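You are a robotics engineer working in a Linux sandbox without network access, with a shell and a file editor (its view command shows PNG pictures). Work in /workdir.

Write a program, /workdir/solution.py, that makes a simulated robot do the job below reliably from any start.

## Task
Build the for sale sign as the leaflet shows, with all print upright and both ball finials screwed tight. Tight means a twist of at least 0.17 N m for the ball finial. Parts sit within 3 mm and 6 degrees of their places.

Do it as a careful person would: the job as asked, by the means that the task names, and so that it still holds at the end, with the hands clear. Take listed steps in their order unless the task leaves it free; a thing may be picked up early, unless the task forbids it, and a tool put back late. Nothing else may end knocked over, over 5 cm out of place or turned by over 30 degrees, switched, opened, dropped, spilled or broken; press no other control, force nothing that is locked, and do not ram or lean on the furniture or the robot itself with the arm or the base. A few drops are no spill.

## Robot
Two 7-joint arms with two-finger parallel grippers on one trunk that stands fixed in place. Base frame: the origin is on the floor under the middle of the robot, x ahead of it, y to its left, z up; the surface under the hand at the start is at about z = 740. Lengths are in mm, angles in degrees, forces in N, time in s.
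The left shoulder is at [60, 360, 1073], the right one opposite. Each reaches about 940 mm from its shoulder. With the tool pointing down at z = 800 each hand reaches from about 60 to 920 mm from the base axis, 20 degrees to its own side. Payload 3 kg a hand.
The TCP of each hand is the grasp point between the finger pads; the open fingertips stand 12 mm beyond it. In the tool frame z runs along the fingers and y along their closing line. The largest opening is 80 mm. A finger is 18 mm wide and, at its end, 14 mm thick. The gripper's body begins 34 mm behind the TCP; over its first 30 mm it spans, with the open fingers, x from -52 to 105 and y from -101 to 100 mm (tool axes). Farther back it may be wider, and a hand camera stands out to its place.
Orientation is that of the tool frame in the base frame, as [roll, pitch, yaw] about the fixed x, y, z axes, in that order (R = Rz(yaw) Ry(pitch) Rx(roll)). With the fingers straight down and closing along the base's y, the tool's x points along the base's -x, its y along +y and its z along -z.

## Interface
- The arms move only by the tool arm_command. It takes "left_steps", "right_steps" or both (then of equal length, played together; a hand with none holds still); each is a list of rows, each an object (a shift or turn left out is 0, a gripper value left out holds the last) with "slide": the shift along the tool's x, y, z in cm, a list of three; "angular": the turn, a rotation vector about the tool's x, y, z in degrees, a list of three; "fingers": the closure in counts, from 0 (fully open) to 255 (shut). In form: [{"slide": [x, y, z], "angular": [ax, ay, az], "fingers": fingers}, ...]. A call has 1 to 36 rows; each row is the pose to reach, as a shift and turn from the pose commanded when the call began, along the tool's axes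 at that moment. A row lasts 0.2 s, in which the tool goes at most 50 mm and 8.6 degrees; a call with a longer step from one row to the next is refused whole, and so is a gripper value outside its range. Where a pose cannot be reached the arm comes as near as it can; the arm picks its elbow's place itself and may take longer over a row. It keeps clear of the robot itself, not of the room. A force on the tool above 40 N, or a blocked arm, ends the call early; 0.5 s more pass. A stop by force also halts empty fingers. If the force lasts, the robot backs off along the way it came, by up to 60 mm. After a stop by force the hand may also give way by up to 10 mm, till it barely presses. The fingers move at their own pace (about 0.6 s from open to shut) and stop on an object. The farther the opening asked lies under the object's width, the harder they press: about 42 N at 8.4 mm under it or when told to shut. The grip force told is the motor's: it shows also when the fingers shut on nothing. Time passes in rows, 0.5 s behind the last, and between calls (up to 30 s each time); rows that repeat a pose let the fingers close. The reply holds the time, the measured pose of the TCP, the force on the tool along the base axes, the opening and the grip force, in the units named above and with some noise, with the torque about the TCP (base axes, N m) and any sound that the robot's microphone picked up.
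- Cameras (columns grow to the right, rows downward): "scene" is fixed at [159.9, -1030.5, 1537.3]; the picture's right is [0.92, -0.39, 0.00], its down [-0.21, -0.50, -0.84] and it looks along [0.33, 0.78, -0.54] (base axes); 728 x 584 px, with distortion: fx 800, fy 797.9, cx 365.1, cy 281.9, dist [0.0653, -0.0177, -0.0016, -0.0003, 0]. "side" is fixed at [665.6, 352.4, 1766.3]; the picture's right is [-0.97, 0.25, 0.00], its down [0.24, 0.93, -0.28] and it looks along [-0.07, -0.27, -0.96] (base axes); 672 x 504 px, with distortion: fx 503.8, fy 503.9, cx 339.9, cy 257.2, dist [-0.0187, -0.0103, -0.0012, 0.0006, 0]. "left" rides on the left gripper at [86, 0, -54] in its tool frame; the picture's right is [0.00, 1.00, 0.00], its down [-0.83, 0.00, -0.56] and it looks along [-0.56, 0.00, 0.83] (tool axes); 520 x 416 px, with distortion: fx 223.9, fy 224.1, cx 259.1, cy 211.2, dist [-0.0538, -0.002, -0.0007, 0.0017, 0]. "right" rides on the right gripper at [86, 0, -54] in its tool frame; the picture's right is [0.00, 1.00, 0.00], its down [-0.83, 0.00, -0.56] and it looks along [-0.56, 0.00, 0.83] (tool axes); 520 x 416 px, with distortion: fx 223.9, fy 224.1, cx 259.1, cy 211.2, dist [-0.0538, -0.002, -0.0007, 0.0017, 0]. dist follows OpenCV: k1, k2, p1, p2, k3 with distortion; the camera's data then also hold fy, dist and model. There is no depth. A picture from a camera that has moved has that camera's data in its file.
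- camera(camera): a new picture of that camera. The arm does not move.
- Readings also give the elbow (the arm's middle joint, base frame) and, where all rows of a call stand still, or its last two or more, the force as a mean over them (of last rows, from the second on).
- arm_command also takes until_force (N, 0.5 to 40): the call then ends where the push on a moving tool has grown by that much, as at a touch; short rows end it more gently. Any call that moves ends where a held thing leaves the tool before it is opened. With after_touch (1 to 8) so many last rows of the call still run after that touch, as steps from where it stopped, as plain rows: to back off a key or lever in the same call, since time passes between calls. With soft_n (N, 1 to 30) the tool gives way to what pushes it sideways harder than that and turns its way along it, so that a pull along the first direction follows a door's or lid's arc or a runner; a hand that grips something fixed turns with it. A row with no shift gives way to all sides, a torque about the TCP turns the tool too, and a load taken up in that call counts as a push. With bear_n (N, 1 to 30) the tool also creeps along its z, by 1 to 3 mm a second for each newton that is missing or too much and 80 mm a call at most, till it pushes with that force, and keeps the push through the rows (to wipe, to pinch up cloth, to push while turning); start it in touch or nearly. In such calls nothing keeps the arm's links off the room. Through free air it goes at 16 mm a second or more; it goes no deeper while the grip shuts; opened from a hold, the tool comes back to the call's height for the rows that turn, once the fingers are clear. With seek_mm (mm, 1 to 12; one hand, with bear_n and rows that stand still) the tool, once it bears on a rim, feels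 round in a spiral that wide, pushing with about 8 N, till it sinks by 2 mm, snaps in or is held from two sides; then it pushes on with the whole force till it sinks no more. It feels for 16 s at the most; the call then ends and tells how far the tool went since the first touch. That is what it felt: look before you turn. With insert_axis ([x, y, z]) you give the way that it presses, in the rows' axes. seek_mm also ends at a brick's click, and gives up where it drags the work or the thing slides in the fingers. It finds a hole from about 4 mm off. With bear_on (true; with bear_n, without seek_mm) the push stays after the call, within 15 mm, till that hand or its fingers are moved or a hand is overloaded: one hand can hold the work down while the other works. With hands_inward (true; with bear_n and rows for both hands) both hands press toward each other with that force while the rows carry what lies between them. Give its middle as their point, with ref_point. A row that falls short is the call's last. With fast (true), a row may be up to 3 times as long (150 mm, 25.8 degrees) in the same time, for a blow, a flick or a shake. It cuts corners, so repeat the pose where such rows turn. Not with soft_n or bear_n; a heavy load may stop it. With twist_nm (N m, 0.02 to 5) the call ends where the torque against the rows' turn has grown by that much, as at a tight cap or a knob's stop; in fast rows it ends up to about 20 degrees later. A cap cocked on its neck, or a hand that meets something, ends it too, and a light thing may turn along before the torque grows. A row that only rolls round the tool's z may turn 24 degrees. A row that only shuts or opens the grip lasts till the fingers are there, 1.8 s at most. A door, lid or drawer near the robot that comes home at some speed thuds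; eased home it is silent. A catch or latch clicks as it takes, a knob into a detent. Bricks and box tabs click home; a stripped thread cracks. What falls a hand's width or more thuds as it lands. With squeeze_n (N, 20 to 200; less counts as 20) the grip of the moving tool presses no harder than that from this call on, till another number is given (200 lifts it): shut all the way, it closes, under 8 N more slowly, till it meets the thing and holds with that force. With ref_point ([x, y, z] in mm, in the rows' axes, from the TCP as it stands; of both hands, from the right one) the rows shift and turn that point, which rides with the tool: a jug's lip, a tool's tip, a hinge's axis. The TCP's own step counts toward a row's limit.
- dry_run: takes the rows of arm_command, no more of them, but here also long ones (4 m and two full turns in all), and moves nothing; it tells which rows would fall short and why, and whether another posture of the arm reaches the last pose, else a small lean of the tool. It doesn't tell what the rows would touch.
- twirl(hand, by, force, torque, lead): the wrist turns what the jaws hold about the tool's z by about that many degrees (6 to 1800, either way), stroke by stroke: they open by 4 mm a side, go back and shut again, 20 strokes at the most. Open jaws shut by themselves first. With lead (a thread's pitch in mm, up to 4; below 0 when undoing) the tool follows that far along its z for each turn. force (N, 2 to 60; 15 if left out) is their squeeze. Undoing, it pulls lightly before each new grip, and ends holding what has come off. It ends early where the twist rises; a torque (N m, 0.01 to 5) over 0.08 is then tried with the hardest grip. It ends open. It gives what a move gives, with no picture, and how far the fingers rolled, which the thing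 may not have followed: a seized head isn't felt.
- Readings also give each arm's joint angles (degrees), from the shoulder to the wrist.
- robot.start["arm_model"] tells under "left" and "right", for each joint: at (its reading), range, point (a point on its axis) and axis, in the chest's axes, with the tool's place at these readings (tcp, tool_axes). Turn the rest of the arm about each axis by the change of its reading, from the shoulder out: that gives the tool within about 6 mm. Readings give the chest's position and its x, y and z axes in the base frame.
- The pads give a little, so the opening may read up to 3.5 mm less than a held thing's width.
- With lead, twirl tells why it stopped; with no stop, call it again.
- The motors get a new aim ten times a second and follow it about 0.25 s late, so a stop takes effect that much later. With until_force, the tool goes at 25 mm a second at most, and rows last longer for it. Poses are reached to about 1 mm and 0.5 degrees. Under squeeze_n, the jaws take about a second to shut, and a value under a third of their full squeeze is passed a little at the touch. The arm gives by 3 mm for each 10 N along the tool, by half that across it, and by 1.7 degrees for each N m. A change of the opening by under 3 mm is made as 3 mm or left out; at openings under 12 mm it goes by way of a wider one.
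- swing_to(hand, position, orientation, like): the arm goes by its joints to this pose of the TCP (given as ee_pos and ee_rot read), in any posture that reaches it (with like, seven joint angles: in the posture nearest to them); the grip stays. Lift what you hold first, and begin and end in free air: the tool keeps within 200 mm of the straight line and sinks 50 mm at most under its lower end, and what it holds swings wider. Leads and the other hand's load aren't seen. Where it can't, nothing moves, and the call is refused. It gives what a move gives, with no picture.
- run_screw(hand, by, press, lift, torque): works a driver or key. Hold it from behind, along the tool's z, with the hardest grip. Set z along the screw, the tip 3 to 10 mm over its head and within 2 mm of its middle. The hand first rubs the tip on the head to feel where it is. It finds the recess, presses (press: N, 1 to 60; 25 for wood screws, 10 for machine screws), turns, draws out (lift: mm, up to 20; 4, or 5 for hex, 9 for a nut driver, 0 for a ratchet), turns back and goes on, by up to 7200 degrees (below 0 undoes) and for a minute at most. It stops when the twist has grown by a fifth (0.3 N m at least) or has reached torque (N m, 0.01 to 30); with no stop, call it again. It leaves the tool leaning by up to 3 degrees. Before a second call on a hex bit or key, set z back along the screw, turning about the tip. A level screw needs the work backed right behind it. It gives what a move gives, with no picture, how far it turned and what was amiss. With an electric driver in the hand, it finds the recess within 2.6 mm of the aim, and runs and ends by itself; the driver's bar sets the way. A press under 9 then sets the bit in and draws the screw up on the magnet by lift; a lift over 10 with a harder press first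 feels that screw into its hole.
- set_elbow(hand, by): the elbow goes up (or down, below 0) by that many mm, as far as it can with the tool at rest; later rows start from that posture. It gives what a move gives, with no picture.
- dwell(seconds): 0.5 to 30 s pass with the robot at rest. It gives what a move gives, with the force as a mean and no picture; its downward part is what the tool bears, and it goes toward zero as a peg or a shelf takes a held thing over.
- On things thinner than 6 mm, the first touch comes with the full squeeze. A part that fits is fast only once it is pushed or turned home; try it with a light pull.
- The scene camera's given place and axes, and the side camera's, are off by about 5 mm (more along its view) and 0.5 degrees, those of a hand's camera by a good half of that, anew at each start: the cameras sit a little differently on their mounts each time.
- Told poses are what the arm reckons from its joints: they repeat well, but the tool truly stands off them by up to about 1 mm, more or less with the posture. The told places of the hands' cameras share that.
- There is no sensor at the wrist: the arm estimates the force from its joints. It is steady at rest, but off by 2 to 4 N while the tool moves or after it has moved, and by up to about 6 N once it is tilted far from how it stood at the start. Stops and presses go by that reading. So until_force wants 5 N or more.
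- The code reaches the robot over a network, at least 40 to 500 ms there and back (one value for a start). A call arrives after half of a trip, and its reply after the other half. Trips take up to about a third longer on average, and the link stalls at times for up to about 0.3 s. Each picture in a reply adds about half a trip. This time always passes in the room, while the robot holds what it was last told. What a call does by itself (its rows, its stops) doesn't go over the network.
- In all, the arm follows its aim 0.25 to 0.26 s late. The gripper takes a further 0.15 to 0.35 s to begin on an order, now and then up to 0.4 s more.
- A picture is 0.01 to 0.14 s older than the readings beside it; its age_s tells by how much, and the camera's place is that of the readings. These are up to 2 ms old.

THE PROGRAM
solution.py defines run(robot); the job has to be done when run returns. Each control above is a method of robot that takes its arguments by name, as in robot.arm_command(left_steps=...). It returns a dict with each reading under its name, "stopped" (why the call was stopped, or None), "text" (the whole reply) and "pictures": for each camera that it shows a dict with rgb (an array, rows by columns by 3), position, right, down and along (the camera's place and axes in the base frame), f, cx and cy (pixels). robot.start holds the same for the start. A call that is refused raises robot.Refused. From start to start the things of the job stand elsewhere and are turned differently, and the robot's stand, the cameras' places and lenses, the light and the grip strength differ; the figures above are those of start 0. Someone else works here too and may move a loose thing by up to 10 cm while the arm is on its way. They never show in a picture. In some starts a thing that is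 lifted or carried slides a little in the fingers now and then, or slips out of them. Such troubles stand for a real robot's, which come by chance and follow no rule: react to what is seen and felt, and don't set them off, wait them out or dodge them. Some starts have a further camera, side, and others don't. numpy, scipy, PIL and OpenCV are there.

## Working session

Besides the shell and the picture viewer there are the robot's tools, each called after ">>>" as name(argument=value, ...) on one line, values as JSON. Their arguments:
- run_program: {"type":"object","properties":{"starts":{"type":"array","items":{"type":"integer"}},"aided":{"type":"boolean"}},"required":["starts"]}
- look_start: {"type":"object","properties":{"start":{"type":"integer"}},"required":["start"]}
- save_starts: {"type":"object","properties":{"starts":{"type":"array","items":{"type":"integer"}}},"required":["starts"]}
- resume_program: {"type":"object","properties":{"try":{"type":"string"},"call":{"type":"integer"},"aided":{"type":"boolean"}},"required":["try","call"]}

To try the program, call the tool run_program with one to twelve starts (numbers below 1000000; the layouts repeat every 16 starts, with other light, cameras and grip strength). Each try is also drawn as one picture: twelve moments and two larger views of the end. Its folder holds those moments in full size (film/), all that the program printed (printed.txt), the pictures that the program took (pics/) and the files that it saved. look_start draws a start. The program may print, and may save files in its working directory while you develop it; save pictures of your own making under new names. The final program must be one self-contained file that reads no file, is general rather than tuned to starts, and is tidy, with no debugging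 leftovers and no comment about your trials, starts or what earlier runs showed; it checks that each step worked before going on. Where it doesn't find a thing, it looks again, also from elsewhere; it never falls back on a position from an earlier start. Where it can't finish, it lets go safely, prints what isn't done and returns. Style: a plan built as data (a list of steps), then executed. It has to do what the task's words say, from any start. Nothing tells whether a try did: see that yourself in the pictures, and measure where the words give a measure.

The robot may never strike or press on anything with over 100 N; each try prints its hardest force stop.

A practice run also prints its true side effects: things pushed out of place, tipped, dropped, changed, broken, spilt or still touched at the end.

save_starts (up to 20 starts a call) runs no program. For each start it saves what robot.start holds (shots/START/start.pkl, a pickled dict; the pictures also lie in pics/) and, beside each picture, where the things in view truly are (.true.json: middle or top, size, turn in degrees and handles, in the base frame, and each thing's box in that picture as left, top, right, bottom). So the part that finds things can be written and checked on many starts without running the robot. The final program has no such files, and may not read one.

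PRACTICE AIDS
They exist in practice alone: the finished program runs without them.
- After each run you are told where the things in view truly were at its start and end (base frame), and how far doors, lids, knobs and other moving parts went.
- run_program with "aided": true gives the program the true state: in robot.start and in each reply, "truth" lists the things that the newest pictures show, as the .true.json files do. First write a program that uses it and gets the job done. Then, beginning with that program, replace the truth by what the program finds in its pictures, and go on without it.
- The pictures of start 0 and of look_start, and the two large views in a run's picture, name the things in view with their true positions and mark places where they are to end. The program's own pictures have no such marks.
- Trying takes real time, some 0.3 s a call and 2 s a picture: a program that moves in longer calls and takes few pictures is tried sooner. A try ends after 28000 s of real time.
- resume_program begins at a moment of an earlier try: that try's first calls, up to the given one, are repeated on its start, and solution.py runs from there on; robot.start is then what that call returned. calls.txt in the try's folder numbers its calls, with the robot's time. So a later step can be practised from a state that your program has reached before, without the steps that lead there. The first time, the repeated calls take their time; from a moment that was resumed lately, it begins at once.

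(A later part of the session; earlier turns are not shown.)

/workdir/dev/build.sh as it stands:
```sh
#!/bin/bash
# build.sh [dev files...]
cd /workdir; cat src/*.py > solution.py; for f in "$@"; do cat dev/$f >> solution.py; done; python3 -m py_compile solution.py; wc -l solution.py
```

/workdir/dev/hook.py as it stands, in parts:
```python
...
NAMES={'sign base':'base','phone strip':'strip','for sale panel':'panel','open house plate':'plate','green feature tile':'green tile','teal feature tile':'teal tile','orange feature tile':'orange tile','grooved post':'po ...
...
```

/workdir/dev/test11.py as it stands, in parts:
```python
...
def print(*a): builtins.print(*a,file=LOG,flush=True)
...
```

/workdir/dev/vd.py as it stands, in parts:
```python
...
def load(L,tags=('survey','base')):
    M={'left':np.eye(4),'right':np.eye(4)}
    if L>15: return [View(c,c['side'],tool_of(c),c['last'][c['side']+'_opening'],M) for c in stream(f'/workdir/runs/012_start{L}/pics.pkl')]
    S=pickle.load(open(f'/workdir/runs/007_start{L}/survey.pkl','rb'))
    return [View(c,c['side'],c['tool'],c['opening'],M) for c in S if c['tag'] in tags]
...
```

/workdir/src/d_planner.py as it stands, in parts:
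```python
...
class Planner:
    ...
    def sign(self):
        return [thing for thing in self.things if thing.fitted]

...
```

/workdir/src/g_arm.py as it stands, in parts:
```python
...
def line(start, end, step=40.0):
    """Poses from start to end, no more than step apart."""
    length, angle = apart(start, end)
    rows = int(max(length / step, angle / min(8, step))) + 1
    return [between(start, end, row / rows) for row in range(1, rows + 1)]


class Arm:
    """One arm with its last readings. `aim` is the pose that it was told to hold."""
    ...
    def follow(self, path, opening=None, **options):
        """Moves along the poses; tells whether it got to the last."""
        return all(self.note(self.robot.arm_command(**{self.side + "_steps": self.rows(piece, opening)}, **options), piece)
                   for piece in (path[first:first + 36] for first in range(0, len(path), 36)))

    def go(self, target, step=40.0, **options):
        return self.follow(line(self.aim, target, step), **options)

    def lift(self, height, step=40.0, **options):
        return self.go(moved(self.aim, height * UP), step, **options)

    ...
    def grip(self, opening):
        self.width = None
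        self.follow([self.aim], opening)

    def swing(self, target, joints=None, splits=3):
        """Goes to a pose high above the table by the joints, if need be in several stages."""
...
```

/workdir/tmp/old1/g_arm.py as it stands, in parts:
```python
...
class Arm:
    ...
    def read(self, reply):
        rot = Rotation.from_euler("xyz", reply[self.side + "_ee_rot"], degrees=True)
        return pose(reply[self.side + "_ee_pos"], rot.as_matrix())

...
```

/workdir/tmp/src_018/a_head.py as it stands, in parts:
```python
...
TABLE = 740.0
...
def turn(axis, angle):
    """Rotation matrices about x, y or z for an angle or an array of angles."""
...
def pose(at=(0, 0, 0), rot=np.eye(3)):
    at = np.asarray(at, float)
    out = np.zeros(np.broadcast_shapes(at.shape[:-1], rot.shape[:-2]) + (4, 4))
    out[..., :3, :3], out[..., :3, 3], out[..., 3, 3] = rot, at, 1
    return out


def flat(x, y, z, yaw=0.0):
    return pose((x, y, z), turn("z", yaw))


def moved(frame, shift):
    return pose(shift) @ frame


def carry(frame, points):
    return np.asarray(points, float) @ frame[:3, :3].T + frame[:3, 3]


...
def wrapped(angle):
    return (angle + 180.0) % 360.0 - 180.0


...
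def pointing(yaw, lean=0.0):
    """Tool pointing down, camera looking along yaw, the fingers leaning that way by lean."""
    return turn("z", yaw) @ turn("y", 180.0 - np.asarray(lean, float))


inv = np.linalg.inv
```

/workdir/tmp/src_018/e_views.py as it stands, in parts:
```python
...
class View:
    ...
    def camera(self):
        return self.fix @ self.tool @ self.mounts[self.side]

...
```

```bash
cd /workdir && sed -n 283,315p src/d_planner.py; sed -n 286,294p src/h_builder.py; cat dev/hook.py; cat src/f_scene.py
```

```text
        ends = later.choices(twin, [goal])
        rests = [np.eye(3)] * part.kind.stands + [turn("y", 90)] * part.kind.round
        for site in self.open_sites(part, rests, keep_free):
            rest = min((end.cost + way.cost for end, way in later.with_grips(twin, ends, site)), default=detour)
            if rest < np.inf:
                for start, way in self.with_grips(part, starts, site):
                    yield start, Move(REGRIP_COST + way.cost + rest, "table", way)

    def meeting(self, part, giver, taker):
        """The move by which one hand brings a part to where the other takes it; or None."""
        middles = pose(MEETING, Rotation.random(1500, random_state=0).as_matrix()) @ inv(part.kind.centre)
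        gives, takes = middles @ giver.grip, middles @ taker.grip
        away = np.sign(self.chains[taker.side].shoulder[1])
        cost = sum(4 * np.maximum(tools[:, 2, 2], 0) ** 2 + 3 * sense * tools[:, 1, 2] + 2 - tools[:, 0, 2]
                   for tools, sense in ((gives, -away), (takes, away))) + 6
        index = np.argsort(cost)[:90]
        cost, postures, balls = cost[index] / 3, [], []
        for side, tools in ((giver.side, gives[index]), (taker.side, takes[index])):
            strain, joints = self.arm_room(side, tools, [tools @ pose((0, 0, -STAND_OFF))], self.obstacles(part))
            near = self.chains[side].solve(tools, joints)[0]
            cost += strain
            postures.append((near, joints))
            balls.append(link_balls(self.chains[side], near))
        (one, radii), (other, _) = balls
        cost[(np.linalg.norm(one[:, :, None] - other[:, None], axis=-1) - radii[:, None] - radii).min((1, 2)) < 40] = np.inf
        cost += 10 * sum(alike(gives[index], failed) for failed in self.shunned)
        best = cost.argmin()
        if cost[best] == np.inf:
            return None
        at, give, take = (poses[index[best]] for poses in (middles, gives, takes))
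        back = take @ pose((0, 0, -STAND_OFF))
        taker = taker._replace(reach=Reach(0.0, at, take, back, back, postures[1][1][best]))
        return Move(REGRIP_COST + cost[best] + taker.cost, "hand", Reach(0.0, at, give, give, give, postures[0][0][best]), taker)
            grasped = arm.pinches(choice.width)
        if not grasped:
            arm.grip(self.widest(part, tool, choice.width + np.array([16, 10, FINGER_ROOM])))
            arm.go(moved(arm.aim, 40 * way), until_force=20)
            self.lose(part)
            raise Trouble(f"the fingers have missed the {part.name}")
        self.planner.shunned.pop()
        arm.width, part.holder = choice.width, None
        self.held, self.hold = part, choice._replace(cost=0.0, grip=choice.grip @ pose((inv(tool) @ arm.at)[:3, 3] * (1, 0, 1)))


# ================= dev hook
import pickle as _pk, time as _tm
np.set_printoptions(suppress=True,linewidth=220,precision=1)
_LOG=open('log.txt','w')
def log(*a): print(*a,file=_LOG,flush=True)
NAMES={'sign base':'base','phone strip':'strip','for sale panel':'panel','open house plate':'plate','green feature tile':'green tile','teal feature tile':'teal tile','orange feature tile':'orange tile','grooved post':'post','top rail':'rail','card holder':'holder','business card pack':'pack','desk pen':'pen','ball finial':'finial','slotted panel holder':'rack','post holder':'stand'}
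_SAID={}
def compare(b,arm,blinds):
    s=b.robot;out=[]
    s.pic.update(ver=2,belief=[(t.name,t.pose,t.fitted,t is b.held) for t in b.scene.things],mounts=dict(b.scene.mounts),grip=b.hold and b.hold.grip,blinds=blinds,tone=b.tones[arm.side],tools={k:a.at for k,a in b.arms.items()},steps=[t.steps and PLAN.index(t.steps[0]) for t in b.scene.things]);_pk.dump(s.pic,s.f);s.f.flush()
    for t in s.truth or []:
        mine=[m for m in b.scene.named(NAMES.get(t['name'])) if m.pose is not None]
        if not mine: continue
        c=np.array(t['centre']);m=min(mine,key=lambda m:np.linalg.norm(m.middle()-c));d=c-m.middle()+15.5*m.pose[:3,2]*(m.name=='pen')
        if m.name=='base': d[2]=0
        dt=t['tilt']-np.degrees(np.arccos(m.pose[2,2].clip(-1,1)))
        dy=0 if m.kind.round else (t['yaw']-yaw_of(m.pose)+90)%180-90
        if m is b.held: out.append(f'HELD {m.name} tool{d@arm.at[:3,:3]} dz {d[2]:.1f} dtilt {dt:.0f} dyaw {dy:.1f}')
        elif np.linalg.norm(np.r_[d,dt/2,dy/2]-_SAID.get(id(m),0))>2.3:
            _SAID[id(m)]=np.r_[d,dt/2,dy/2];out.append(f'TRUE {m.name} {d} dtilt {dt:.0f} dyaw {dy:.0f}')
    log(f'  #{s.n} camera {arm.side}',*out)
class Spy:
    def __init__(s,robot): s.r=robot;s.start=robot.start;s.Refused=robot.Refused;s.n=0;s.last=robot.start;s.f=open('pics.pkl','wb')
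    def __getattr__(s,name):
        def call(**kw):
            try: r=getattr(s.r,name)(**kw)
            except s.Refused as e: log('  REFUSED',name,str(e)[:300]);raise
            s.n+=1
            if name=='camera':
                c=dict(r['pictures'][kw['camera']]);c.update(side=kw['camera'],n=s.n,truth=r.get('truth'),last={k:v for k,v in s.last.items() if k.startswith(('left_','right_','time'))})
                s.truth=r.get('truth');s.pic=c;return r
            if name=='dry_run': return r
            s.last=r
            skip=('left_','right_','chest','time','left joints','right joints','stops so far','truth')
            txt=' | '.join(l[:200] for l in r['text'].split('\n') if l and not l.startswith(skip)).replace("the force on the tool changed by as much as was asked; the commanded pose now lies on the row's line, as far along as the tool got",'TOUCH')
            for side in [kw['hand']] if 'hand' in kw else [k[:-6] for k in kw if k.endswith('_steps')] or ['left','right']:
                opt={k:v for k,v in kw.items() if k not in('hand','position','orientation','like','insert_axis') and not k.endswith('_steps')}
                st=kw.get(side+'_steps',[])
                if st and 'fingers' in st[-1]: opt['f']=round(80-st[-1]['fingers']/255*80)
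                log(f'  #{s.n} {r["time"]:.0f}s {name[:5]} {side[0]} n{len(st)}',r[side+'_ee_pos'],'F',r[side+'_wrist_force'],'o',r[side+'_opening'],f'g{r[side+"_gripper_force"]:.0f}'*(r[side+'_gripper_force']>3),opt or '',txt)
            return r
        return call
# ---------------------------------------------------------------- what is where

GOOD = 0.5
FREE_PLAY = (4, 4, 4, 5, 5, 5)


def misfit(kind, at, seat):
    """How far a part's middle is from where it is when seated, and by what angle it is turned."""
    return min((apart(at @ kind.centre, seat @ spin @ kind.centre) for spin in kind.turns), key=lambda off: off[1])


def rolled(kind, at):
    """The same pose; a lying round part is counted as rolled so that its y is level."""
    lying = kind.round and abs(at[2, 2]) < 0.7
    return at @ pose(rot=turn("z", lying * np.degrees(np.arctan2(at[2, 1], at[2, 0]))))


def levelled(kind, at):
    """A pose, turned so that the face of the part that looks most nearly up is level."""
    rot = rolled(kind, at)[:3, :3]
    k = abs(rot[2]).argmax()
    up = rot[:, k] * np.sign(rot[2, k])
    return pose(at[:3, 3], spun(unit(np.cross(up, UP)) * np.degrees(np.arccos(min(up[2], 1)))) @ rot)


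def preferred(expected, rival):
    """The expected match, unless its rival fits clearly better."""
    better = rival.support > 1.1 * expected.support + 0.03 and rival.score() > 0.85 * expected.score()
    return rival if better else expected


class Scene:
    """What is known about the things on the table."""

    def __init__(self, mounts):
        self.things = [Thing(name, fitted=True) for name in ("base", "rod", "rod")]
        self.things += [Thing(name) for name in ["rack", "stand", "leaflet"] + [s.part for s in PLAN if isinstance(s, Fit)]]
        for thing in self.named(*KEPT):
            thing.holder = self.named(KEPT[thing.name][0])[0]
        self.base, self.mounts = self.things[0], mounts
        self.backdrops = {}     # for each colour of the parts, where else it shows

    def named(self, *names):
        return [thing for name in names for thing in self.things if thing.name == name]

    def known(self, *but):
        return [thing for thing in self.things if thing.pose is not None and thing not in but]

    def boxes(self, *but):
        return np.concatenate([NO_BOXES] + [thing.boxes() for thing in self.known(*but)])

    def body(self, thing, at=None):
        return Body(thing.kind, thing.pose if at is None else at, self.boxes(thing))

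    def match(self, thing, views, play, at=None, pivot=None):
        return Match([self.body(thing, at)], views, play, pivot)

    def parts(self):
        """The known parts, but for those that are built in for good."""
        return [thing for thing in self.known() if any(thing.name == step.part for step in PLAN)
                and not (thing.steps and self.covered(thing))]

    def group(self, holder):
        """The base, the rack or the stand, and all that it holds."""
        return [holder] + [thing for thing in self.known(holder) if thing.holder is holder or thing.fitted and holder.fitted]

    # ---- at the start

    def find(self, thing, views):
        """Looks for a thing that rests on the table in its usual way, and for all that it holds."""
        contents = [other for other in self.things if other.holder is thing]
        rot = {"finial": turn("y", 90), "leaflet": turn("x", LEAFLET_LEAN)}.get(thing.name, np.eye(3))
        for match in search(thing.kind, thing.kind.resting(rot), views, self.boxes()):
            if match.score() > SEEN and clearance((match.pose @ thing.kind.boxes[:1])[None], self.boxes())[0] > -5:
                thing.pose = match.pose
                if sum(self.find_kept(one, views) - SEEN for one in contents) >= 0:
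                    return
                for one in thing, *contents:
                    one.pose = None

    def find_kept(self, thing, views):
        """Puts a thing in that free place of its holder at which it is seen best; returns how well."""
        holder, foot = thing.holder, KEPT[thing.name][1]
        taken = [other.pose[:2, 3] for other in self.group(holder)[1:]]
        places = [holder.pose @ pose((x, y, foot)) for x, y in PLACES[holder.name]]
        places = [at for at in places if all(np.linalg.norm(at[:2, 3] - other) > 20 for other in taken)]
        scores = [self.match(thing, views, (2, 2, 0, 0, 0, 0), at).slide(axes=(0, 1)).score() for at in places]
        thing.pose = places[np.argmax(scores)]
        return max(scores)

    def survey(self, views, *names):
        """Looks for those of the named things that have not been found yet; returns what is still missing."""
        for thing in self.named(*names):
            if thing.pose is None:
                self.find(thing, views)
        return [thing.name for thing in self.named(*names) if thing.pose is None]

    def calibrate(self, views):
        """Fits the base and the cameras' mounts to the views together; tells whether they all agree."""
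        for side in {view.side for view in views}:
            self.mounts[side] = moved(self.mounts[side], mount_error([view for view in views if view.side == side]))
        match = self.match(self.base, views, (20, 20, 0, 0, 0, 20)).snap(self.mounts)
        self.base.pose = match.pose
        for rod, x in zip(self.named("rod"), RODS):
            rod.pose = match.pose @ pose((x, 40, 16))
        return match.agreement > 0.85

    def note_backdrops(self, views):
        self.backdrops = {colour: backdrop(views, colour, self.boxes()) for colour in {KINDS[step.part].colour for step in PLAN}}

    # ---- later on

    def follow(self, holder, views):
        """Finds the base, the rack or the stand again, with all that it holds; tells whether that worked."""
        group, last, matches = self.group(holder), holder.pose, []
        elsewhere = search(holder.kind, holder.kind.resting(np.eye(3)), views, self.boxes(*group))
        for guess in [last] + [match.pose @ spin for match in elsewhere for spin in holder.kind.turns]:
            shift_along(self.things, holder, guess)
            matches.append(Match([self.body(thing) for thing in group], views, (12, 12, 0, 0, 0, 6)).slide().slide(0.25).snap())
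        best = max(matches, key=lambda match: match.score() + 0.1 * (match is matches[0]))
        log('   follow',holder.name,[round(float(m.score()),2) for m in matches],round(best.agreement,2),(best.pose-last)[:2,3],round(wrapped(yaw_of(best.pose)-yaw_of(last))))  #DEV
        found = best.score() > SEEN and best.agreement > 0.6
        shift_along(self.things, holder, best.pose if found else last)
        return found

    def shows(self, thing, views):
        """Whether the views show a thing where it is known to be."""
        return self.match(thing, views, (3, 3, 0, 0, 0, 2)).slide().score() > SEEN

    def covered(self, part):
        """Whether a fitted part is screwed on or lies under a later one."""
        later = [thing.boxes() for thing in self.known(part) if thing.steps and PLAN.index(thing.steps[0]) > PLAN.index(part.steps[0])]
        return len(part.steps) > 1 or clearance(moved(part.boxes(), 6 * UP)[None], np.concatenate([NO_BOXES, *later]))[0] < -1

    def anchor(self, view, focus):
        """Corrects a view's camera so that it agrees with the sign, most of all near some boxes; tells whether it does."""
        view.fix = np.eye(4)
        match = Match([self.body(thing) for thing in self.group(self.base)], [view], (2.5, 2.5, 2.5, 0.3, 0.3, 0.3),
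                      pose(focus[0, :3, 3], view.camera()[:3, :3]), focus).slide(1.5, (0, 1)).snap()
        shift = carry(match.motion, focus[0, :3, 3]) - focus[0, :3, 3]
        log('   anchor',view.side,shift,'s',round(match.score(),2),round(match.agreement,2),round(match.support,2))  #DEV
        if np.linalg.norm(shift) > 5 or match.score() < 2 * SEEN:
            return False
        view.fix = inv(match.motion)
        return True

    def align(self, views, focus):
        """Makes views agree with the sign, which is taken to stand where the last has it; tells whether any shows it."""
        if self.anchor(views[-1], focus):
            motion, spot = inv(views[-1].fix), focus[0, :3, 3]
            twist = np.r_[(carry(motion, spot) - spot)[:2], 0, 0, 0, yaw_of(motion)]
            shift_along(self.things, self.base, twisted(twist, pose(spot)) @ self.base.pose)
        return any([self.anchor(view, focus) for view in views])

    def sighted(self, part, views, tool):
        """How a hand that comes for a part has to shift sideways and turn; None if the part is not as it was known."""
        pivot = flat(*part.middle(), np.degrees(np.arctan2(-tool[0, 1], tool[1, 1])))
        twist = 0 if part.kind.round and abs(part.pose[2, 2]) > 0.9 else min(6, 200 / part.kind.size.max())
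        near = self.match(part, views, (0, 3, 0, 0, 0, twist), pivot=pivot).slide(1.3, (1, 5)).snap()
        here = self.match(part, views[-1:], (1, 1, 0, 0, 0, 0), near.pose).snap().score()
        others = [pivot @ flat(0, 0, 0, 180) @ inv(pivot) @ part.pose] * (part.name == "finial")
        others += [moved(part.pose, shift * part.pose[:3, 0]) for shift in np.arange(-3, 4) * 28 if abs(shift) < 0.6 * part.kind.size[0]]
        rivals = [self.match(part, views[-1:], (14, 14, 0, 0, 0, 2 * twist), at, pivot).slide().snap() for at in others]
        bar = max(rival.score() * (0.87 if apart(rival.pose, near.pose)[0] > 8 else 0.7) for rival in rivals)
        log('   sighted',(inv(pivot)@near.motion@pivot)[:2,3],round(yaw_of(near.motion),1),'s',round(near.score(),2),round(here,2),'bar',round(bar,2))  #DEV
        return near.motion if here > max(2 * SEEN, bar) else None

    def in_hand(self, part, views, tool, width):
        """The best match for a held part, which may have slid or turned between the fingers."""
        def fitted(angle, span):
            at = twisted(np.array([0, 0, 0, 0, angle, 0]), tool) @ part.pose
            match = self.match(part, views, (slip, 1.5, slip, wobble, slip, wobble), at, tool)
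            return match.slide(1, (1,)).slide(span, (0, 2, 4)).slide(0.7, (1,)).slide(0.25, (0, 2, 4)).snap()
        facing = [view for view in views if abs(unit(view.eye() - part.middle()) @ tool[:3, 1]) > 0.2]
        edge_on = width < 10 and not self.match(part, facing, FREE_PLAY).outlines()
        slip, wobble = 0.1 if edge_on else 5, 2 if width > 30 else 0.5
        near, far = fitted(0, 0.3), fitted(0, 2)
        if not edge_on and (max(near.support, far.support) < GOOD or far.support > near.support + 0.1 or part.name == "finial"):
            turned = [fitted(angle, 2) for angle in (-12, 12, -25, 25, -40, 40, -55, 55, -70, 70)]
            far = max([far] + turned, key=lambda match: match.support * match.score())
        return preferred(near, far)

    def closely(self, part, views, at):
        """The best match for a part near a pose, free to shift and turn in every way."""
        match = self.match(part, views, FREE_PLAY, at, at @ part.kind.centre)
        return match.slide(2, (0, 2, 4)).slide(1, (1, 3, 5)).slide(0.5, (0, 1, 2)).snap()

    def seated(self, part, views, seat):
        """Whether the views show a part in a seat."""
        near = self.match(part, views, np.full(6, 0.6), seat, seat @ part.kind.centre).snap()
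        match = preferred(near, self.closely(part, views, seat))
        off, angle = misfit(part.kind, match.pose, seat)
        angle = np.degrees(np.arccos(match.pose[2, 2].clip(-1, 1))) if part.kind.round else angle
        log('   seated',part.name,(inv(seat@part.kind.centre)@match.pose@part.kind.centre)[:3,3],round(angle,1),'s',round(match.score(),2),round(match.agreement,2),'near',round(near.support,2),round(match.support,2))  #DEV
        return match.score() > SEEN and off < 2.4 and angle < 5

    def clues(self, part, views):
        return [Clues(view, part.kind, self.known(part), self.backdrops[part.kind.colour]) for view in views]

    def traces(self, part, views, last):
        """Rough poses at which a lost part may be, the likeliest first."""
        clues = self.clues(part, views)
        found = [swarm(clues, part.kind, (last @ part.kind.centre)[:3, 3], [last])]
        found += [swarm(clues, part.kind, spot) for spot in likely_spots(clues, part.kind, np.r_[[TABLE_TOP], self.boxes(part)])]
        found.sort(key=lambda trace: -trace[1] / (1 + apart(trace[0], last)[0] / 800))
        log('   traces',part.name,[((at@part.kind.centre)[:3,3],round(float(share),2)) for at,share in found])  #DEV
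        middles = np.array([(at @ part.kind.centre)[:3, 3] for at, _ in found])
        return [at for k, (at, share) in enumerate(found)
                if share > 0.08 and (np.linalg.norm(middles[:k] - middles[k], axis=1) > 15).all()]

    def merit(self, part, match):
        """How credible a match for a loose part is, by the pictures and by what bears the part."""
        kind, at = part.kind, match.pose
        borne = clearance((at @ kind.boxes)[None], np.r_[[TABLE_TOP], self.boxes(part)])[0] < 2.5
        plain = apart(rolled(kind, at), levelled(kind, at))[1] < 3
        tip = Match([Body(kind.tip, at, self.boxes(part))], match.views, np.zeros(6)).score() if kind.tip else 0
        return (match.score() * match.agreement + tip / 2) * (0.7 + 0.2 * borne + 0.1 * (borne and plain))

    def identify(self, part, views, rough, last):
        """The pose of a part as close views show it; or None. Unless its print tells otherwise, it is the way up that it last was."""
        kind, blinds = part.kind, self.boxes(part)
        better, share = swarm(self.clues(part, views), kind, (rough @ kind.centre)[:3, 3], [rough])
        spins = [spin for spin in BOX_TURNS if abs(abs(spin) @ kind.size - kind.size).max() < 11]
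        shapes = {tuple(abs(spin) @ kind.size) + (spin[2, 2] * kind.round,): spin for spin in spins}
        guesses = [at @ kind.centre @ pose(rot=spin) @ inv(kind.centre) for at in (better, rough) for spin in shapes.values()]
        matches = [self.closely(part, views, at) for at in guesses]
        for at in guesses:
            rest = kind.resting(levelled(kind, at)[:3, :3], *(at @ kind.centre)[:2, 3])
            matches.append(self.match(part, views, (10, 10, 0, 0, 0, 10), rest).slide().slide(0.3).snap())
        match = max(matches, key=lambda match: self.merit(part, match))
        log('   identify',part.name,round(float(share),2),[(round(m.score(),2),round(self.merit(part,m),2)) for m in matches])  #DEV
        if share < 0.1 or match.score() < CLEARLY_SEEN:
            return None
        spins = [np.eye(3)] + [spin for spin in spins if abs(abs(spin) @ kind.size - kind.size).max() < 5 and kind.ink]
        ways = [match.pose @ kind.centre @ pose(rot=spin) @ inv(kind.centre) for spin in spins]
        log('   print',[round(float(print_agreement(kind,at,views,blinds))*1000) for at in ways])  #DEV
        found = max(ways, key=lambda at: print_agreement(kind, at, views, blinds) + 0.01 * (at[:3, 2] @ last[:3, 2] > 0.85))
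        return self.settled(part, views, found)

    def settled(self, part, views, at):
        """A measured pose, made exact if the part rests plainly on the table or on top of the base or a holder."""
        kind, level = part.kind, levelled(part.kind, at)
        for height in (0, 20, 24, 28):
            rest = kind.resting(level[:3, :3], *(at @ kind.centre)[:2, 3], TABLE + height)
            off = abs(carry(rest @ kind.boxes[0], CORNERS) - carry(rolled(kind, at) @ kind.boxes[0], CORNERS))[:, 2].max()
            if off < (3.5 if height == 0 else 1.9):
                return self.match(part, views, (2, 2, 0, 0, 0, 3), rest).snap().pose
        return rolled(kind, at)
```

```bash
cd /workdir && cat runs/027*/printed.txt | cut -c1-260; grep -c FETCH runs/0{2[0-6],1[5-9]}*/log.txt 2>/dev/null | grep -v ':0'; ls runs/027*/ runs/027*/film; cat dev/rt.py
```

```text
rail (-40, 0, 0) {'bear_n': 8} touch 766.1 end [470.8  92.9 766. ] [3.1, -1.0, 6.0] None moved [(array([-39.,   1.,   0.]), 0, 0.0)]
rail (-40, 0, 0) {'bear_n': 8, 'insert_axis': [0.5735764363510459, -0.0, 0.8191520442889919]} touch 766.7 end [430.2  93.4 766.1] [2.6, -1.2, 6.6] None moved [(array([-39.,  -2.,   0.]), 0, -1.0)]
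rail (0, -60, 0) {} touch 766.7 end [430.8  32.3 766. ] [0.7, 1.3, 4.4] None moved [(array([  0., -57.,   0.]), 0, 1.0)]
[(array([470., 319., 742.]), 90, -91.0)]
panel (0, -40, 0) {'bear_n': 8} touch 756.2 end [471.2 279.5 756.2] [0.5, 2.4, 6.5] None moved [(array([  2., -39.,   0.]), 90, 0.0)]
panel (-30, 0, 0) {'bear_n': 8} touch 756.5 end [442.9 279.6 756. ] [1.0, -2.2, 7.6] None moved [(array([-29.,  -1.,   0.]), 90, 29.0)]
panel (30, 0, 0) {} touch 759.1 end [471.8 278.2 758.8] [-3.2, 0.3, 9.2] None moved [(array([29., -1.,  0.]), 90, 0.0)]
finial (-40, 0, 0) {} touch 778.5 end [ 459.5 -233.7  777.8] [2.7, 1.3, 4.9] None moved [(array([-35.,  -3.,   0.]), 92, 79.0), (array([0., 0., 0.]), 92, 0.0)]
runs/026_start90/log.txt:1
runs/016_start1/log.txt:1
runs/017_start71/log.txt:1
runs/018_start74/log.txt:1
runs/027_start0/:
calls.txt
film
film.png
log.txt
pics
printed.txt
solution.py

runs/027_start0/film:
00_0s.png
01_13s.png
02_26s.png
03_38s.png
04_51s.png
05_63s.png
06_85s.png
07_97s.png
08_108s.png
09_122s.png
10_139s.png
11_146s.png
exec(open('/workdir/dev/rv.py').read())
def planner_at(run,n):
    c=pics(run,n-60,n)[-1];S=scene_of(c);L=int(run.split('start')[1])%16
    return S,Planner(chains_of(L),S.things)
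```

View /workdir/start0/pics/000_side.png

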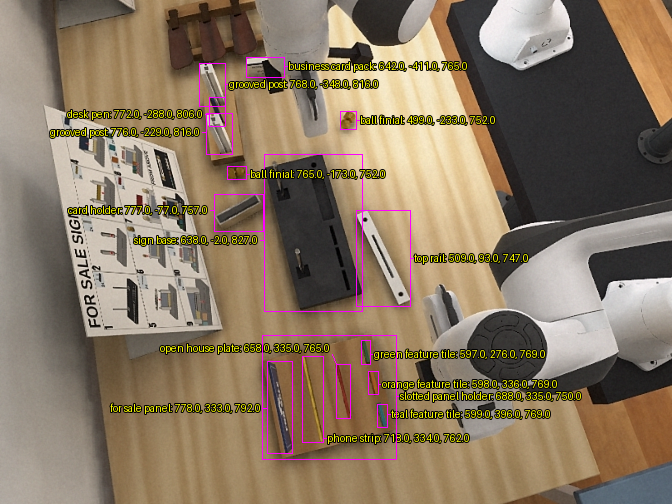

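```bash
cd /workdir && cat > tmp/un.py <<'E'
import json,numpy as np,cv2
for cam,pts in (('side',[(447,3),(497,215),(440,30),(598,470),(585,0),(650,240),(530,432),(670,395)]),):
    j=json.load(open(f'start0/pics/000_{cam}.json'));print({k:j[k] for k in j if k in('position','f','fx')})
    K=np.array([[j.get('fx',j.get('f')),0,j['cx']],[0,j['fy'],j['cy']],[0,0,1]])
    for p in pts:
        u=cv2.undistortPoints(np.array([[p]],float),K,np.array(j['dist']))[0,0]
        d=u[0]*np.array(j['right'])+u[1]*np.array(j['down'])+np.array(j['along']);o=np.array(j['position'])
        print(p,(o+d*(740-o[2])/d[2]).round())
E
python3 tmp/un.py; grep -h -A14 FETCH runs/026_start90/log.txt | cut -c1-170
```

```text
{'position': [665.6, 352.4, 1766.3], 'f': 503.8}
(447, 3) [ 164. -504.  740.]
(497, 215) [235.  60. 740.]
(440, 30) [ 206. -431.  740.]
(598, 470) [222. 600. 740.]
(585, 0) [-177. -428.  740.]
(650, 240) [-66. 199. 740.]
(530, 432) [324. 501. 740.]
(670, 395) [ 29. 509. 740.]
FETCH finial
  #152 354s arm_c r n4 [588.5, 9.6, 1100.2] F [-0.1, -0.3, 0.3] o 79.6   
  #153 360s swing r n0 [876.6, -93.7, 1099.9] F [-1.2, 1.0, 1.3] o 79.6   
  #154 362s arm_c r n4 [876.5, -93.7, 940.7] F [-1.1, 1.7, 1.8] o 49.5  {'f': 50} 
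  #155 370s arm_c r n5 [876.5, -93.0, 774.8] F [-0.1, 1.5, 1.7] o 49.5  {'until_force': 14} 
  #156 371s arm_c r n7 [876.4, -93.0, 755.4] F [-1.3, 1.2, 3.1] o 49.5  {'until_force': 8} 
  #157 373s arm_c r n1 [876.3, -93.6, 755.0] F [0.4, 0.7, 4.3] o 22.6 g22 {'f': 0} 
  #158 376s arm_c r n9 [828.6, -108.0, 755.1] F [1.0, 1.2, 0.0] o 22.6 g23 {'until_force': 10} 
  #159 377s arm_c r n1 [828.7, -108.0, 755.2] F [1.0, 1.3, 0.4] o 49.5  {'f': 50} 
  #160 378s arm_c r n4 [828.5, -108.8, 785.7] F [-0.2, 1.0, -0.7] o 49.5   
  #161 381s arm_c r n8 [828.8, -108.9, 1099.0] F [0.6, 0.9, 0.3] o 49.5   
  #162 383s arm_c r n1 [828.8, -108.5, 1099.8] F [1.2, 0.7, -0.1] o 79.6  {'f': 80} 
  #163 389s swing r n0 [809.4, -132.9, 1100.1] F [-0.1, 0.5, -0.4] o 79.6   
  #164 391s arm_c r n10 [809.8, -132.2, 855.7] F [-0.7, 0.8, 0.4] o 79.6   
  #165 camera right TRUE base [-0.3  0.5  0. ] dtilt -0 dyaw -0 TRUE finial [-38.8  -7.2   0. ] dtilt 2 dyaw 0
```

View /workdir/runs/027_start0/film/11_146s.png

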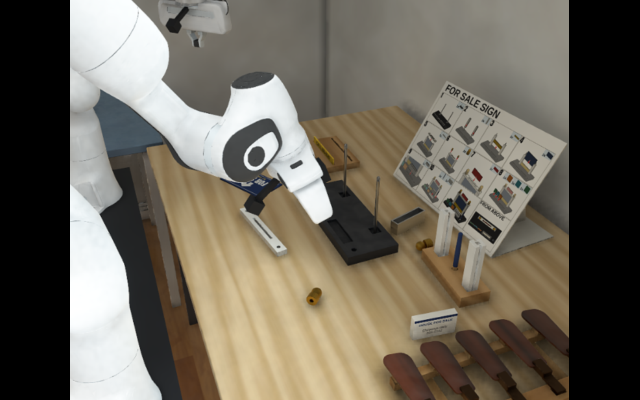

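```bash
cd /workdir && tail -3 runs/027_start0/calls.txt | cut -c1-150; cat > dev/t_pry.py <<'E'
def run(robot):
    A={s:Arm(robot,s) for s in('left','right')};L=A['left']
    def tr(name,cam='scene'):
        r=robot.camera(camera=cam)
        t=[t for t in r['truth'] if NAMES.get(t['name'])==name] or [t for t in robot.camera(camera='side')['truth'] if NAMES.get(t['name'])==name]
        return (np.array(t[0]['centre']),t[0]['tilt'],t[0]['yaw']) if t else None
    A['right'].swing(pose((400,-450,1100),pointing(-45)))
    rack=tr('rack');print('rack',rack,'panel',tr('panel'))
    ry=wrapped(rack[2]-90) if abs(wrapped(rack[2]-90))<90 else wrapped(rack[2]+90)
    W=flat(*rack[0][:2],TABLE,ry)@pose((-110,0,0))   # x toward the wall
    def place():
        p=tr('panel');d=(ry+90-p[2]+90)%180-90
        yaw=(p[2]+90+90)%180-90
        L.swing(pose((p[0][0],p[0][1],1000),pointing(yaw)));L.grip(80);L.go(pose(p[0]+(0,0,30),pointing(yaw)));L.lift(-25,3,until_force=6)
        end=pose((*carry(W,(-46-12,0,0))[:2],L.aim[2,3]),pointing(yaw+d))
        L.follow([L.aim]*2+line(L.aim,end,6),bear_n=8);L.lift(60);print('placed',tr('panel'),'want',end[:2,3],ry+90)
    def tool(c,p,lean,w,depth):
        rot=turn('y',-(90-p))@turn('x',lean)@pointing(90)
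        s=np.sign(rot[0,1]+1e-9)
        return W@pose(c,rot)@pose((0,s*w/2,depth-12))
    def attempt(w,p0,leans,spiral):
        L.swing(moved(tool((-115,0,0),p0,0,w,0),(0,0,250)));L.grip(w)
        L.go(tool((-115,0,15),p0,leans[0],w,0));L.lift(-20,2,until_force=5);z0=(inv(W)@L.aim)[2,3]-(inv(W)@tool((-115,0,0),p0,leans[0],w,0))[2,3];print('z0',z0)
        L.go(tool((-92+3,0,z0),p0,leans[0],w,0),3);print(' pushed',tr('panel'),tr('rack')[0])
        def path(al): return [tool((-(89-spiral*a)*np.cos(np.radians(a)),0,z0*max(0,1-a/20)+(89-spiral*a)*np.sin(np.radians(a))),np.interp(a,(0,20,50),(p0,p0,50)),np.interp(a,(0,8,20,50),leans),w,0) for a in al]
        for al in (np.arange(1,9),np.arange(9,21),np.arange(21,36),np.arange(36,51)):
            L.follow(path(al));print(' at',al[-1],tr('panel'),L.stopped)
        L.go(L.aim@pose((0,0,10)),2);print(' in',tr('panel'))
        s=np.sign((inv(W)@L.aim)[0,1])
        L.follow(line(L.aim,L.aim@pose((0,-s*(w/2-2),0)),2),0) if w>30 else L.grip(0)
        print(' opening',L.opening,tr('rack')[0]);L.lift(40);print(' lifted',tr('panel'))
        L.lift(-40,5,until_force=6);L.grip(20);L.go(L.aim@pose((0,0,-30)),3);L.lift(150)
    place();attempt(40,82,(0,0,0,0),0.1)
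    place();attempt(40,82,(20,20,-20,0),0.1)
E
dev/build.sh hook.py t_pry.py
```

```text
77 143.8 s arm_command
78 144.1 s camera
79 146.2 s arm_command
2602 solution.py
```

>>> resume_program(try="runs/027_start0", call=79, aided=true)

```text
start 0: the program crashed; ended at 150 s after 4 calls; force stops 0; side effects: none; picture: runs/028_start0/film.png
truly, at the start (base frame, mm): sign base middle [638.0, -2.0, 827.0], turned -90.0 degrees; phone strip middle [718.0, 334.0, 762.0], turned -91.0 degrees; for sale panel middle [778.0, 333.0, 792.0], turned -91.0 degrees; open house plate middle [658.0, 335.0, 765.0], turned -91.0 degrees; green feature tile middle [597.0, 276.0, 769.0], turned -91.0 degrees; teal feature tile middle [599.0, 396.0, 769.0], turned -91.0 degrees; orange feature tile middle [598.0, 336.0, 769.0], turned -91.0 degrees; grooved post middle [776.0, -229.0, 816.0], turned -94.0 degrees; grooved post middle [768.0, -348.0, 816.0], turned -94.0 degrees; top rail middle [509.0, 93.0, 747.0], turned -81.0 degrees; card holder middle [777.0, -77.0, 757.0], turned 16.0 degrees; business card pack middle [642.0, -411.0, 765.0], turned -8.0 degrees; desk pen middle [772.0, -288.0, 806.0], turned -94.0 degrees; ball finial middle [499.0, -233.0, 752.0], turned 46.0 degrees; ball finial middle [765.0, -173.0, 752.0], turned 178.0 degrees; slotted panel holder middle [688.0, 335.0, 750.0], turned -91.0 degrees
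truly, at the end (base frame, mm): sign base middle [638.0, -2.0, 827.0], turned -90.0 degrees; phone strip middle [718.0, 334.0, 762.0], turned -91.0 degrees; for sale panel middle [472.0, 278.0, 742.0], turned -62.0 degrees; open house plate middle [658.0, 335.0, 765.0], turned -91.0 degrees; green feature tile middle [597.0, 276.0, 769.0], turned -91.0 degrees; teal feature tile middle [599.0, 396.0, 769.0], turned -91.0 degrees; orange feature tile middle [598.0, 336.0, 769.0], turned -91.0 degrees; grooved post middle [776.0, -229.0, 816.0], turned -94.0 degrees; grooved post middle [768.0, -348.0, 816.0], turned -94.0 degrees; top rail middle [431.0, 35.0, 747.0], turned -81.0 degrees; card holder middle [777.0, -77.0, 757.0], turned 16.0 degrees; business card pack middle [642.0, -411.0, 765.0], turned -8.0 degrees; desk pen middle [772.0, -288.0, 806.0], turned -94.0 degrees; ball finial middle [464.0, -236.0, 752.0], turned 125.0 degrees; ball finial middle [765.0, -173.0, 752.0], turned 178.0 degrees; fan blade middle [530.0, -538.0, 766.0], turned 90.0 degrees
rack None panel (array([472., 278., 742.]), 90, -62.0)
Traceback (most recent call last):
  File "solution.py", line 2577, in run
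    ry=wrapped(rack[2]-90) if abs(wrapped(rack[2]-90))<90 else wrapped(rack[2]+90)
                                          ~~~~^^^
TypeError: 'NoneType' object is not subscriptable
```

```bash
cd /workdir && python3 - <<'E'
s=open('dev/t_pry.py').read()
s=s.replace("rack=tr('rack');","L.swing(pose((400,450,1100),pointing(0)));rack=tr('rack');")
s=s.replace("""        r=robot.camera(camera=cam)
        t=[t for t in r['truth'] if NAMES.get(t['name'])==name] or [t for t in robot.camera(camera='side')['truth'] if NAMES.get(t['name'])==name]
        return (np.array(t[0]['centre']),t[0]['tilt'],t[0]['yaw']) if t else None""","""        for cam in ('left','scene','side'):
            t=[t for t in robot.camera(camera=cam)['truth'] if NAMES.get(t['name'])==name]
            if t: return (np.array(t[0]['centre']),t[0]['tilt'],t[0]['yaw'])
        return [None]""")
open('dev/t_pry.py','w').write(s)
E
dev/build.sh hook.py t_pry.py
```

```text
2603 solution.py
```

>>> resume_program(try="runs/027_start0", call=79, aided=true)

```text
start 0: the program crashed; ended at 153 s after 6 calls; force stops 0; side effects: none; picture: runs/029_start0/film.png
truly, at the start (base frame, mm): sign base middle [638.0, -2.0, 827.0], turned -90.0 degrees; phone strip middle [718.0, 334.0, 762.0], turned -91.0 degrees; for sale panel middle [778.0, 333.0, 792.0], turned -91.0 degrees; open house plate middle [658.0, 335.0, 765.0], turned -91.0 degrees; green feature tile middle [597.0, 276.0, 769.0], turned -91.0 degrees; teal feature tile middle [599.0, 396.0, 769.0], turned -91.0 degrees; orange feature tile middle [598.0, 336.0, 769.0], turned -91.0 degrees; grooved post middle [776.0, -229.0, 816.0], turned -94.0 degrees; grooved post middle [768.0, -348.0, 816.0], turned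 -94.0 degrees; top rail middle [509.0, 93.0, 747.0], turned -81.0 degrees; card holder middle [777.0, -77.0, 757.0], turned 16.0 degrees; business card pack middle [642.0, -411.0, 765.0], turned -8.0 degrees; desk pen middle [772.0, -288.0, 806.0], turned -94.0 degrees; ball finial middle [499.0, -233.0, 752.0], turned 46.0 degrees; ball finial middle [765.0, -173.0, 752.0], turned 178.0 degrees; slotted panel holder middle [688.0, 335.0, 750.0], turned -91.0 degrees
truly, at the end (base frame, mm): sign base middle [638.0, -2.0, 827.0], turned -90.0 degrees; phone strip middle [718.0, 334.0, 762.0], turned -91.0 degrees; for sale panel middle [472.0, 278.0, 742.0], turned -62.0 degrees; open house plate middle [658.0, 335.0, 765.0], turned -91.0 degrees; green feature tile middle [597.0, 276.0, 769.0], turned -91.0 degrees; teal feature tile middle [599.0, 396.0, 769.0], turned -91.0 degrees; orange feature tile middle [598.0, 336.0, 769.0], turned -91.0 degrees; grooved post middle [776.0, -229.0, 816.0], turned -94.0 degrees; grooved post middle [768.0, -348.0, 816.0], turned -94.0 degrees; top rail middle [431.0, 35.0, 747.0], turned -81.0 degrees; card holder middle [777.0, -77.0, 757.0], turned 16.0 degrees; business card pack middle [642.0, -411.0, 765.0], turned -8.0 degrees; desk pen middle [772.0, -288.0, 806.0], turned -94.0 degrees; ball finial middle [464.0, -236.0, 752.0], turned 125.0 degrees; ball finial middle [765.0, -173.0, 752.0], turned 178.0 degrees; fan blade middle [530.0, -538.0, 766.0], turned 90.0 degrees
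rack [None] panel (array([472., 278., 742.]), 90, -62.0)
Traceback (most recent call last):
  File "solution.py", line 2578, in run
    ry=wrapped(rack[2]-90) if abs(wrapped(rack[2]-90))<90 else wrapped(rack[2]+90)
                                          ~~~~^^^
IndexError: list index out of range
```

```bash
cd /workdir && sed -i "s/rack=tr('rack');/rack=(np.array([688,335.]),0,-91);/" dev/t_pry.py && dev/build.sh hook.py t_pry.py
```

```text
2603 solution.py
```

>>> resume_program(try="runs/027_start0", call=79, aided=true)

```text
start 0: the program ran to its end; ended at 266 s after 69 calls; force stops 0; side effects: none; picture: runs/030_start0/film.png
truly, at the start (base frame, mm): sign base middle [638.0, -2.0, 827.0], turned -90.0 degrees; phone strip middle [718.0, 334.0, 762.0], turned -91.0 degrees; for sale panel middle [778.0, 333.0, 792.0], turned -91.0 degrees; open house plate middle [658.0, 335.0, 765.0], turned -91.0 degrees; green feature tile middle [597.0, 276.0, 769.0], turned -91.0 degrees; teal feature tile middle [599.0, 396.0, 769.0], turned -91.0 degrees; orange feature tile middle [598.0, 336.0, 769.0], turned -91.0 degrees; grooved post middle [776.0, -229.0, 816.0], turned -94.0 degrees; grooved post middle [768.0, -348.0, 816.0], turned -94.0 degrees; top rail middle [509.0, 93.0, 747.0], turned -81.0 degrees; card holder middle [777.0, -77.0, 757.0], turned 16.0 degrees; business card pack middle [642.0, -411.0, 765.0], turned -8.0 degrees; desk pen middle [772.0, -288.0, 806.0], turned -94.0 degrees; ball finial middle [499.0, -233.0, 752.0], turned 46.0 degrees; ball finial middle [765.0, -173.0, 752.0], turned 178.0 degrees; slotted panel holder middle [688.0, 335.0, 750.0], turned -91.0 degrees
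truly, at the end (base frame, mm): sign base middle [638.0, -2.0, 827.0], turned -90.0 degrees; phone strip middle [722.0, 334.0, 762.0], turned -91.0 degrees; for sale panel middle [536.0, 338.0, 742.0], turned -91.0 degrees; open house plate middle [662.0, 335.0, 765.0], turned -91.0 degrees; green feature tile middle [601.0, 276.0, 769.0], turned -91.0 degrees; teal feature tile middle [603.0, 396.0, 769.0], turned -91.0 degrees; orange feature tile middle [602.0, 336.0, 769.0], turned -91.0 degrees; grooved post middle [776.0, -229.0, 816.0], turned -94.0 degrees; grooved post middle [768.0, -348.0, 816.0], turned -94.0 degrees; top rail middle [431.0, 35.0, 747.0], turned -81.0 degrees; card holder middle [777.0, -77.0, 757.0], turned 16.0 degrees; business card pack middle [642.0, -411.0, 765.0], turned -8.0 degrees; desk pen middle [772.0, -288.0, 806.0], turned -94.0 degrees; ball finial middle [464.0, -236.0, 752.0], turned 125.0 degrees; ball finial middle [765.0, -173.0, 752.0], turned 178.0 degrees; slotted panel holder middle [692.0, 335.0, 750.0], turned -91.0 degrees
rack (array([688., 335.]), 0, -91) panel (array([472., 278., 742.]), 90, -62.0)
placed (array([520., 337., 742.]), 90, -90.0) want [520.  337.9] 89.0
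z0 2.454545454545382
 pushed (array([534., 337., 742.]), 90, -91.0) [690. 335. 750.]
 at 8 (array([535., 337., 742.]), 90, -91.0) None
 at 20 (array([535., 337., 742.]), 90, -91.0) None
 at 35 (array([535., 337., 742.]), 90, -91.0) None
 at 50 (array([535., 337., 742.]), 90, -91.0) None
 in (array([535., 337., 742.]), 90, -91.0)
 opening 0.0 [691. 335. 750.]
 lifted (array([535., 337., 742.]), 90, -91.0)
placed (array([520., 338., 742.]), 90, -91.0) want [520.  337.9] 89.0
z0 5.0
 pushed (array([536., 338., 742.]), 90, -91.0) [692. 335. 750.]
 at 8 (array([536., 338., 742.]), 90, -91.0) None
 at 20 (array([536., 338., 742.]), 90, -91.0) None
 at 35 (array([536., 338., 742.]), 90, -91.0) None
 at 50 (array([536., 338., 742.]), 90, -91.0) None
 in (array([536., 338., 742.]), 90, -91.0)
 opening 0.0 [692. 335. 750.]
 lifted (array([536., 338., 742.]), 90, -91.0)
```

```bash
cd /workdir && grep -v camera runs/030_start0/log.txt | sed -n '8,20p;31,42p' | cut -c1-130
```

```text
(no output)
```

```bash
cd /workdir && sed -i "s/^def run(robot):/def run(robot):\n    robot=Spy(robot)/" dev/t_pry.py && python3 - <<'E'
s=open('dev/t_pry.py').read()
s=s[:s.index("    def attempt")]+'''    def attempt(w,p0,leans,press,over):
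        L.swing(moved(tool((-115,0,0),p0,0,w,0),(0,0,250)));L.grip(w)
        L.go(tool((-105,0,15),p0,leans[0],w,0));L.lift(-20,1,until_force=5);z0=(inv(W)@L.at)[2,3]-(inv(W)@tool((-105,0,0),p0,leans[0],w,0))[2,3];print('z0',z0)
        z0-=press
        L.go(tool((-92+3,0,z0),p0,leans[0],w,0),3);print(' pushed',tr('panel'),tr('rack')[0])
        def path(al): return [tool((-(89-over*min(a,10)/10-0.1*a)*np.cos(np.radians(a)),0,z0*max(0,1-a/20)+(89-over*min(a,10)/10-0.1*a)*np.sin(np.radians(a))),np.interp(a,(0,20,50),(p0,p0,50)),np.interp(a,(0,8,20,50),leans),w,0) for a in al]
        for al in (np.arange(1,9),np.arange(9,21),np.arange(21,36),np.arange(36,51)):
            L.follow(path(al));t=tr('panel');print(' at',al[-1],t,L.stopped)
            if t[0][2]<743: break
        else:
            L.go(L.aim@pose((0,0,10)),2);print(' in',tr('panel'))
            L.grip(0)
            print(' opening',L.opening,tr('rack')[0]);L.lift(40);print(' lifted',tr('panel'))
            L.lift(-40,5,until_force=6);L.grip(20);L.go(L.aim@pose((0,0,-30)),3)
        L.lift(150);r=tr('rack')[0]
        if r is not None: W[:]=flat(*r[:2],TABLE,ry)@pose((-110,0,0))
    place();attempt(80,86,(0,0,0,0),1,3)
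    place();attempt(80,86,(0,0,0,0),3,0)
    place();attempt(0,90,(0,0,0,0),1,3)
'''
s=s.replace("return W@pose(c,rot)@pose((0,s*w/2,depth-12))","return W@pose(c,rot)@pose((0,s*(w/2 if w else -14),depth-12))")
open('dev/t_pry.py','w').write(s)
E
dev/build.sh hook.py t_pry.py; grep -n "FINGER\b" src/c_parts.py | head -2
```

```text
2609 solution.py
76:FINGER = np.array([box((-9, 9), (0, 14), (-5, 12)), box((-10, 10), (0, 21), (-13, -5)), box((-11, 11), (0, 27), (-34, -13))])
87:    finger = pose(shift)[..., None, :, :] @ FINGER
```

>>> resume_program(try="runs/027_start0", call=79, aided=true)

```text
start 0: the program ran to its end; ended at 249 s after 62 calls; force stops 1, the hardest at 40 N; side effects: none; picture: runs/031_start0/film.png
truly, at the start (base frame, mm): sign base middle [638.0, -2.0, 827.0], turned -90.0 degrees; phone strip middle [718.0, 334.0, 762.0], turned -91.0 degrees; for sale panel middle [778.0, 333.0, 792.0], turned -91.0 degrees; open house plate middle [658.0, 335.0, 765.0], turned -91.0 degrees; green feature tile middle [597.0, 276.0, 769.0], turned -91.0 degrees; teal feature tile middle [599.0, 396.0, 769.0], turned -91.0 degrees; orange feature tile middle [598.0, 336.0, 769.0], turned -91.0 degrees; grooved post middle [776.0, -229.0, 816.0], turned -94.0 degrees; grooved post middle [768.0, -348.0, 816.0], turned -94.0 degrees; top rail middle [509.0, 93.0, 747.0], turned -81.0 degrees; card holder middle [777.0, -77.0, 757.0], turned 16.0 degrees; business card pack middle [642.0, -411.0, 765.0], turned -8.0 degrees; desk pen middle [772.0, -288.0, 806.0], turned -94.0 degrees; ball finial middle [499.0, -233.0, 752.0], turned 46.0 degrees; ball finial middle [765.0, -173.0, 752.0], turned 178.0 degrees; slotted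 panel holder middle [688.0, 335.0, 750.0], turned -91.0 degrees
truly, at the end (base frame, mm): sign base middle [638.0, -2.0, 827.0], turned -90.0 degrees; phone strip middle [743.0, 334.0, 762.0], turned -91.0 degrees; for sale panel middle [556.0, 337.0, 742.0], turned -91.0 degrees; open house plate middle [682.0, 335.0, 765.0], turned -91.0 degrees; green feature tile middle [621.0, 277.0, 769.0], turned -91.0 degrees; teal feature tile middle [624.0, 396.0, 769.0], turned -91.0 degrees; orange feature tile middle [622.0, 336.0, 769.0], turned -91.0 degrees; grooved post middle [776.0, -229.0, 816.0], turned -94.0 degrees; grooved post middle [768.0, -348.0, 816.0], turned -94.0 degrees; top rail middle [431.0, 35.0, 747.0], turned -81.0 degrees; card holder middle [777.0, -77.0, 757.0], turned 16.0 degrees; business card pack middle [642.0, -411.0, 765.0], turned -8.0 degrees; desk pen middle [772.0, -288.0, 806.0], turned -94.0 degrees; ball finial middle [464.0, -236.0, 752.0], turned 125.0 degrees; ball finial middle [765.0, -173.0, 752.0], turned 178.0 degrees; slotted panel holder middle [712.0, 334.0, 750.0], turned -91.0 degrees
rack (array([688., 335.]), 0, -91) panel (array([472., 278., 742.]), 90, -62.0)
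placed (array([520., 338., 742.]), 90, -91.0) want [520.  337.9] 89.0
z0 1.0389724471170894
 pushed (array([535., 338., 742.]), 90, -91.0) [693. 335. 750.]
 at 8 (array([537., 338., 742.]), 90, -91.0) None
placed (array([530., 337., 742.]), 90, -91.0) want [529.  336.9] 89.0
z0 1.2389724471171348
 pushed (array([542., 337., 742.]), 90, -91.0) [700. 334. 750.]
 at 8 (array([545., 337., 742.]), 90, -91.0) None
placed (array([535., 338., 742.]), 90, -91.0) want [535.  337.9] 89.0
z0 0.20000000000004547
 pushed (array([549., 338., 742.]), 90, -91.0) [705. 335. 750.]
 at 8 (array([554., 338., 747.]), 83, -91.0) None
 at 20 (array([556., 337., 742.]), 90, -91.0) None
```

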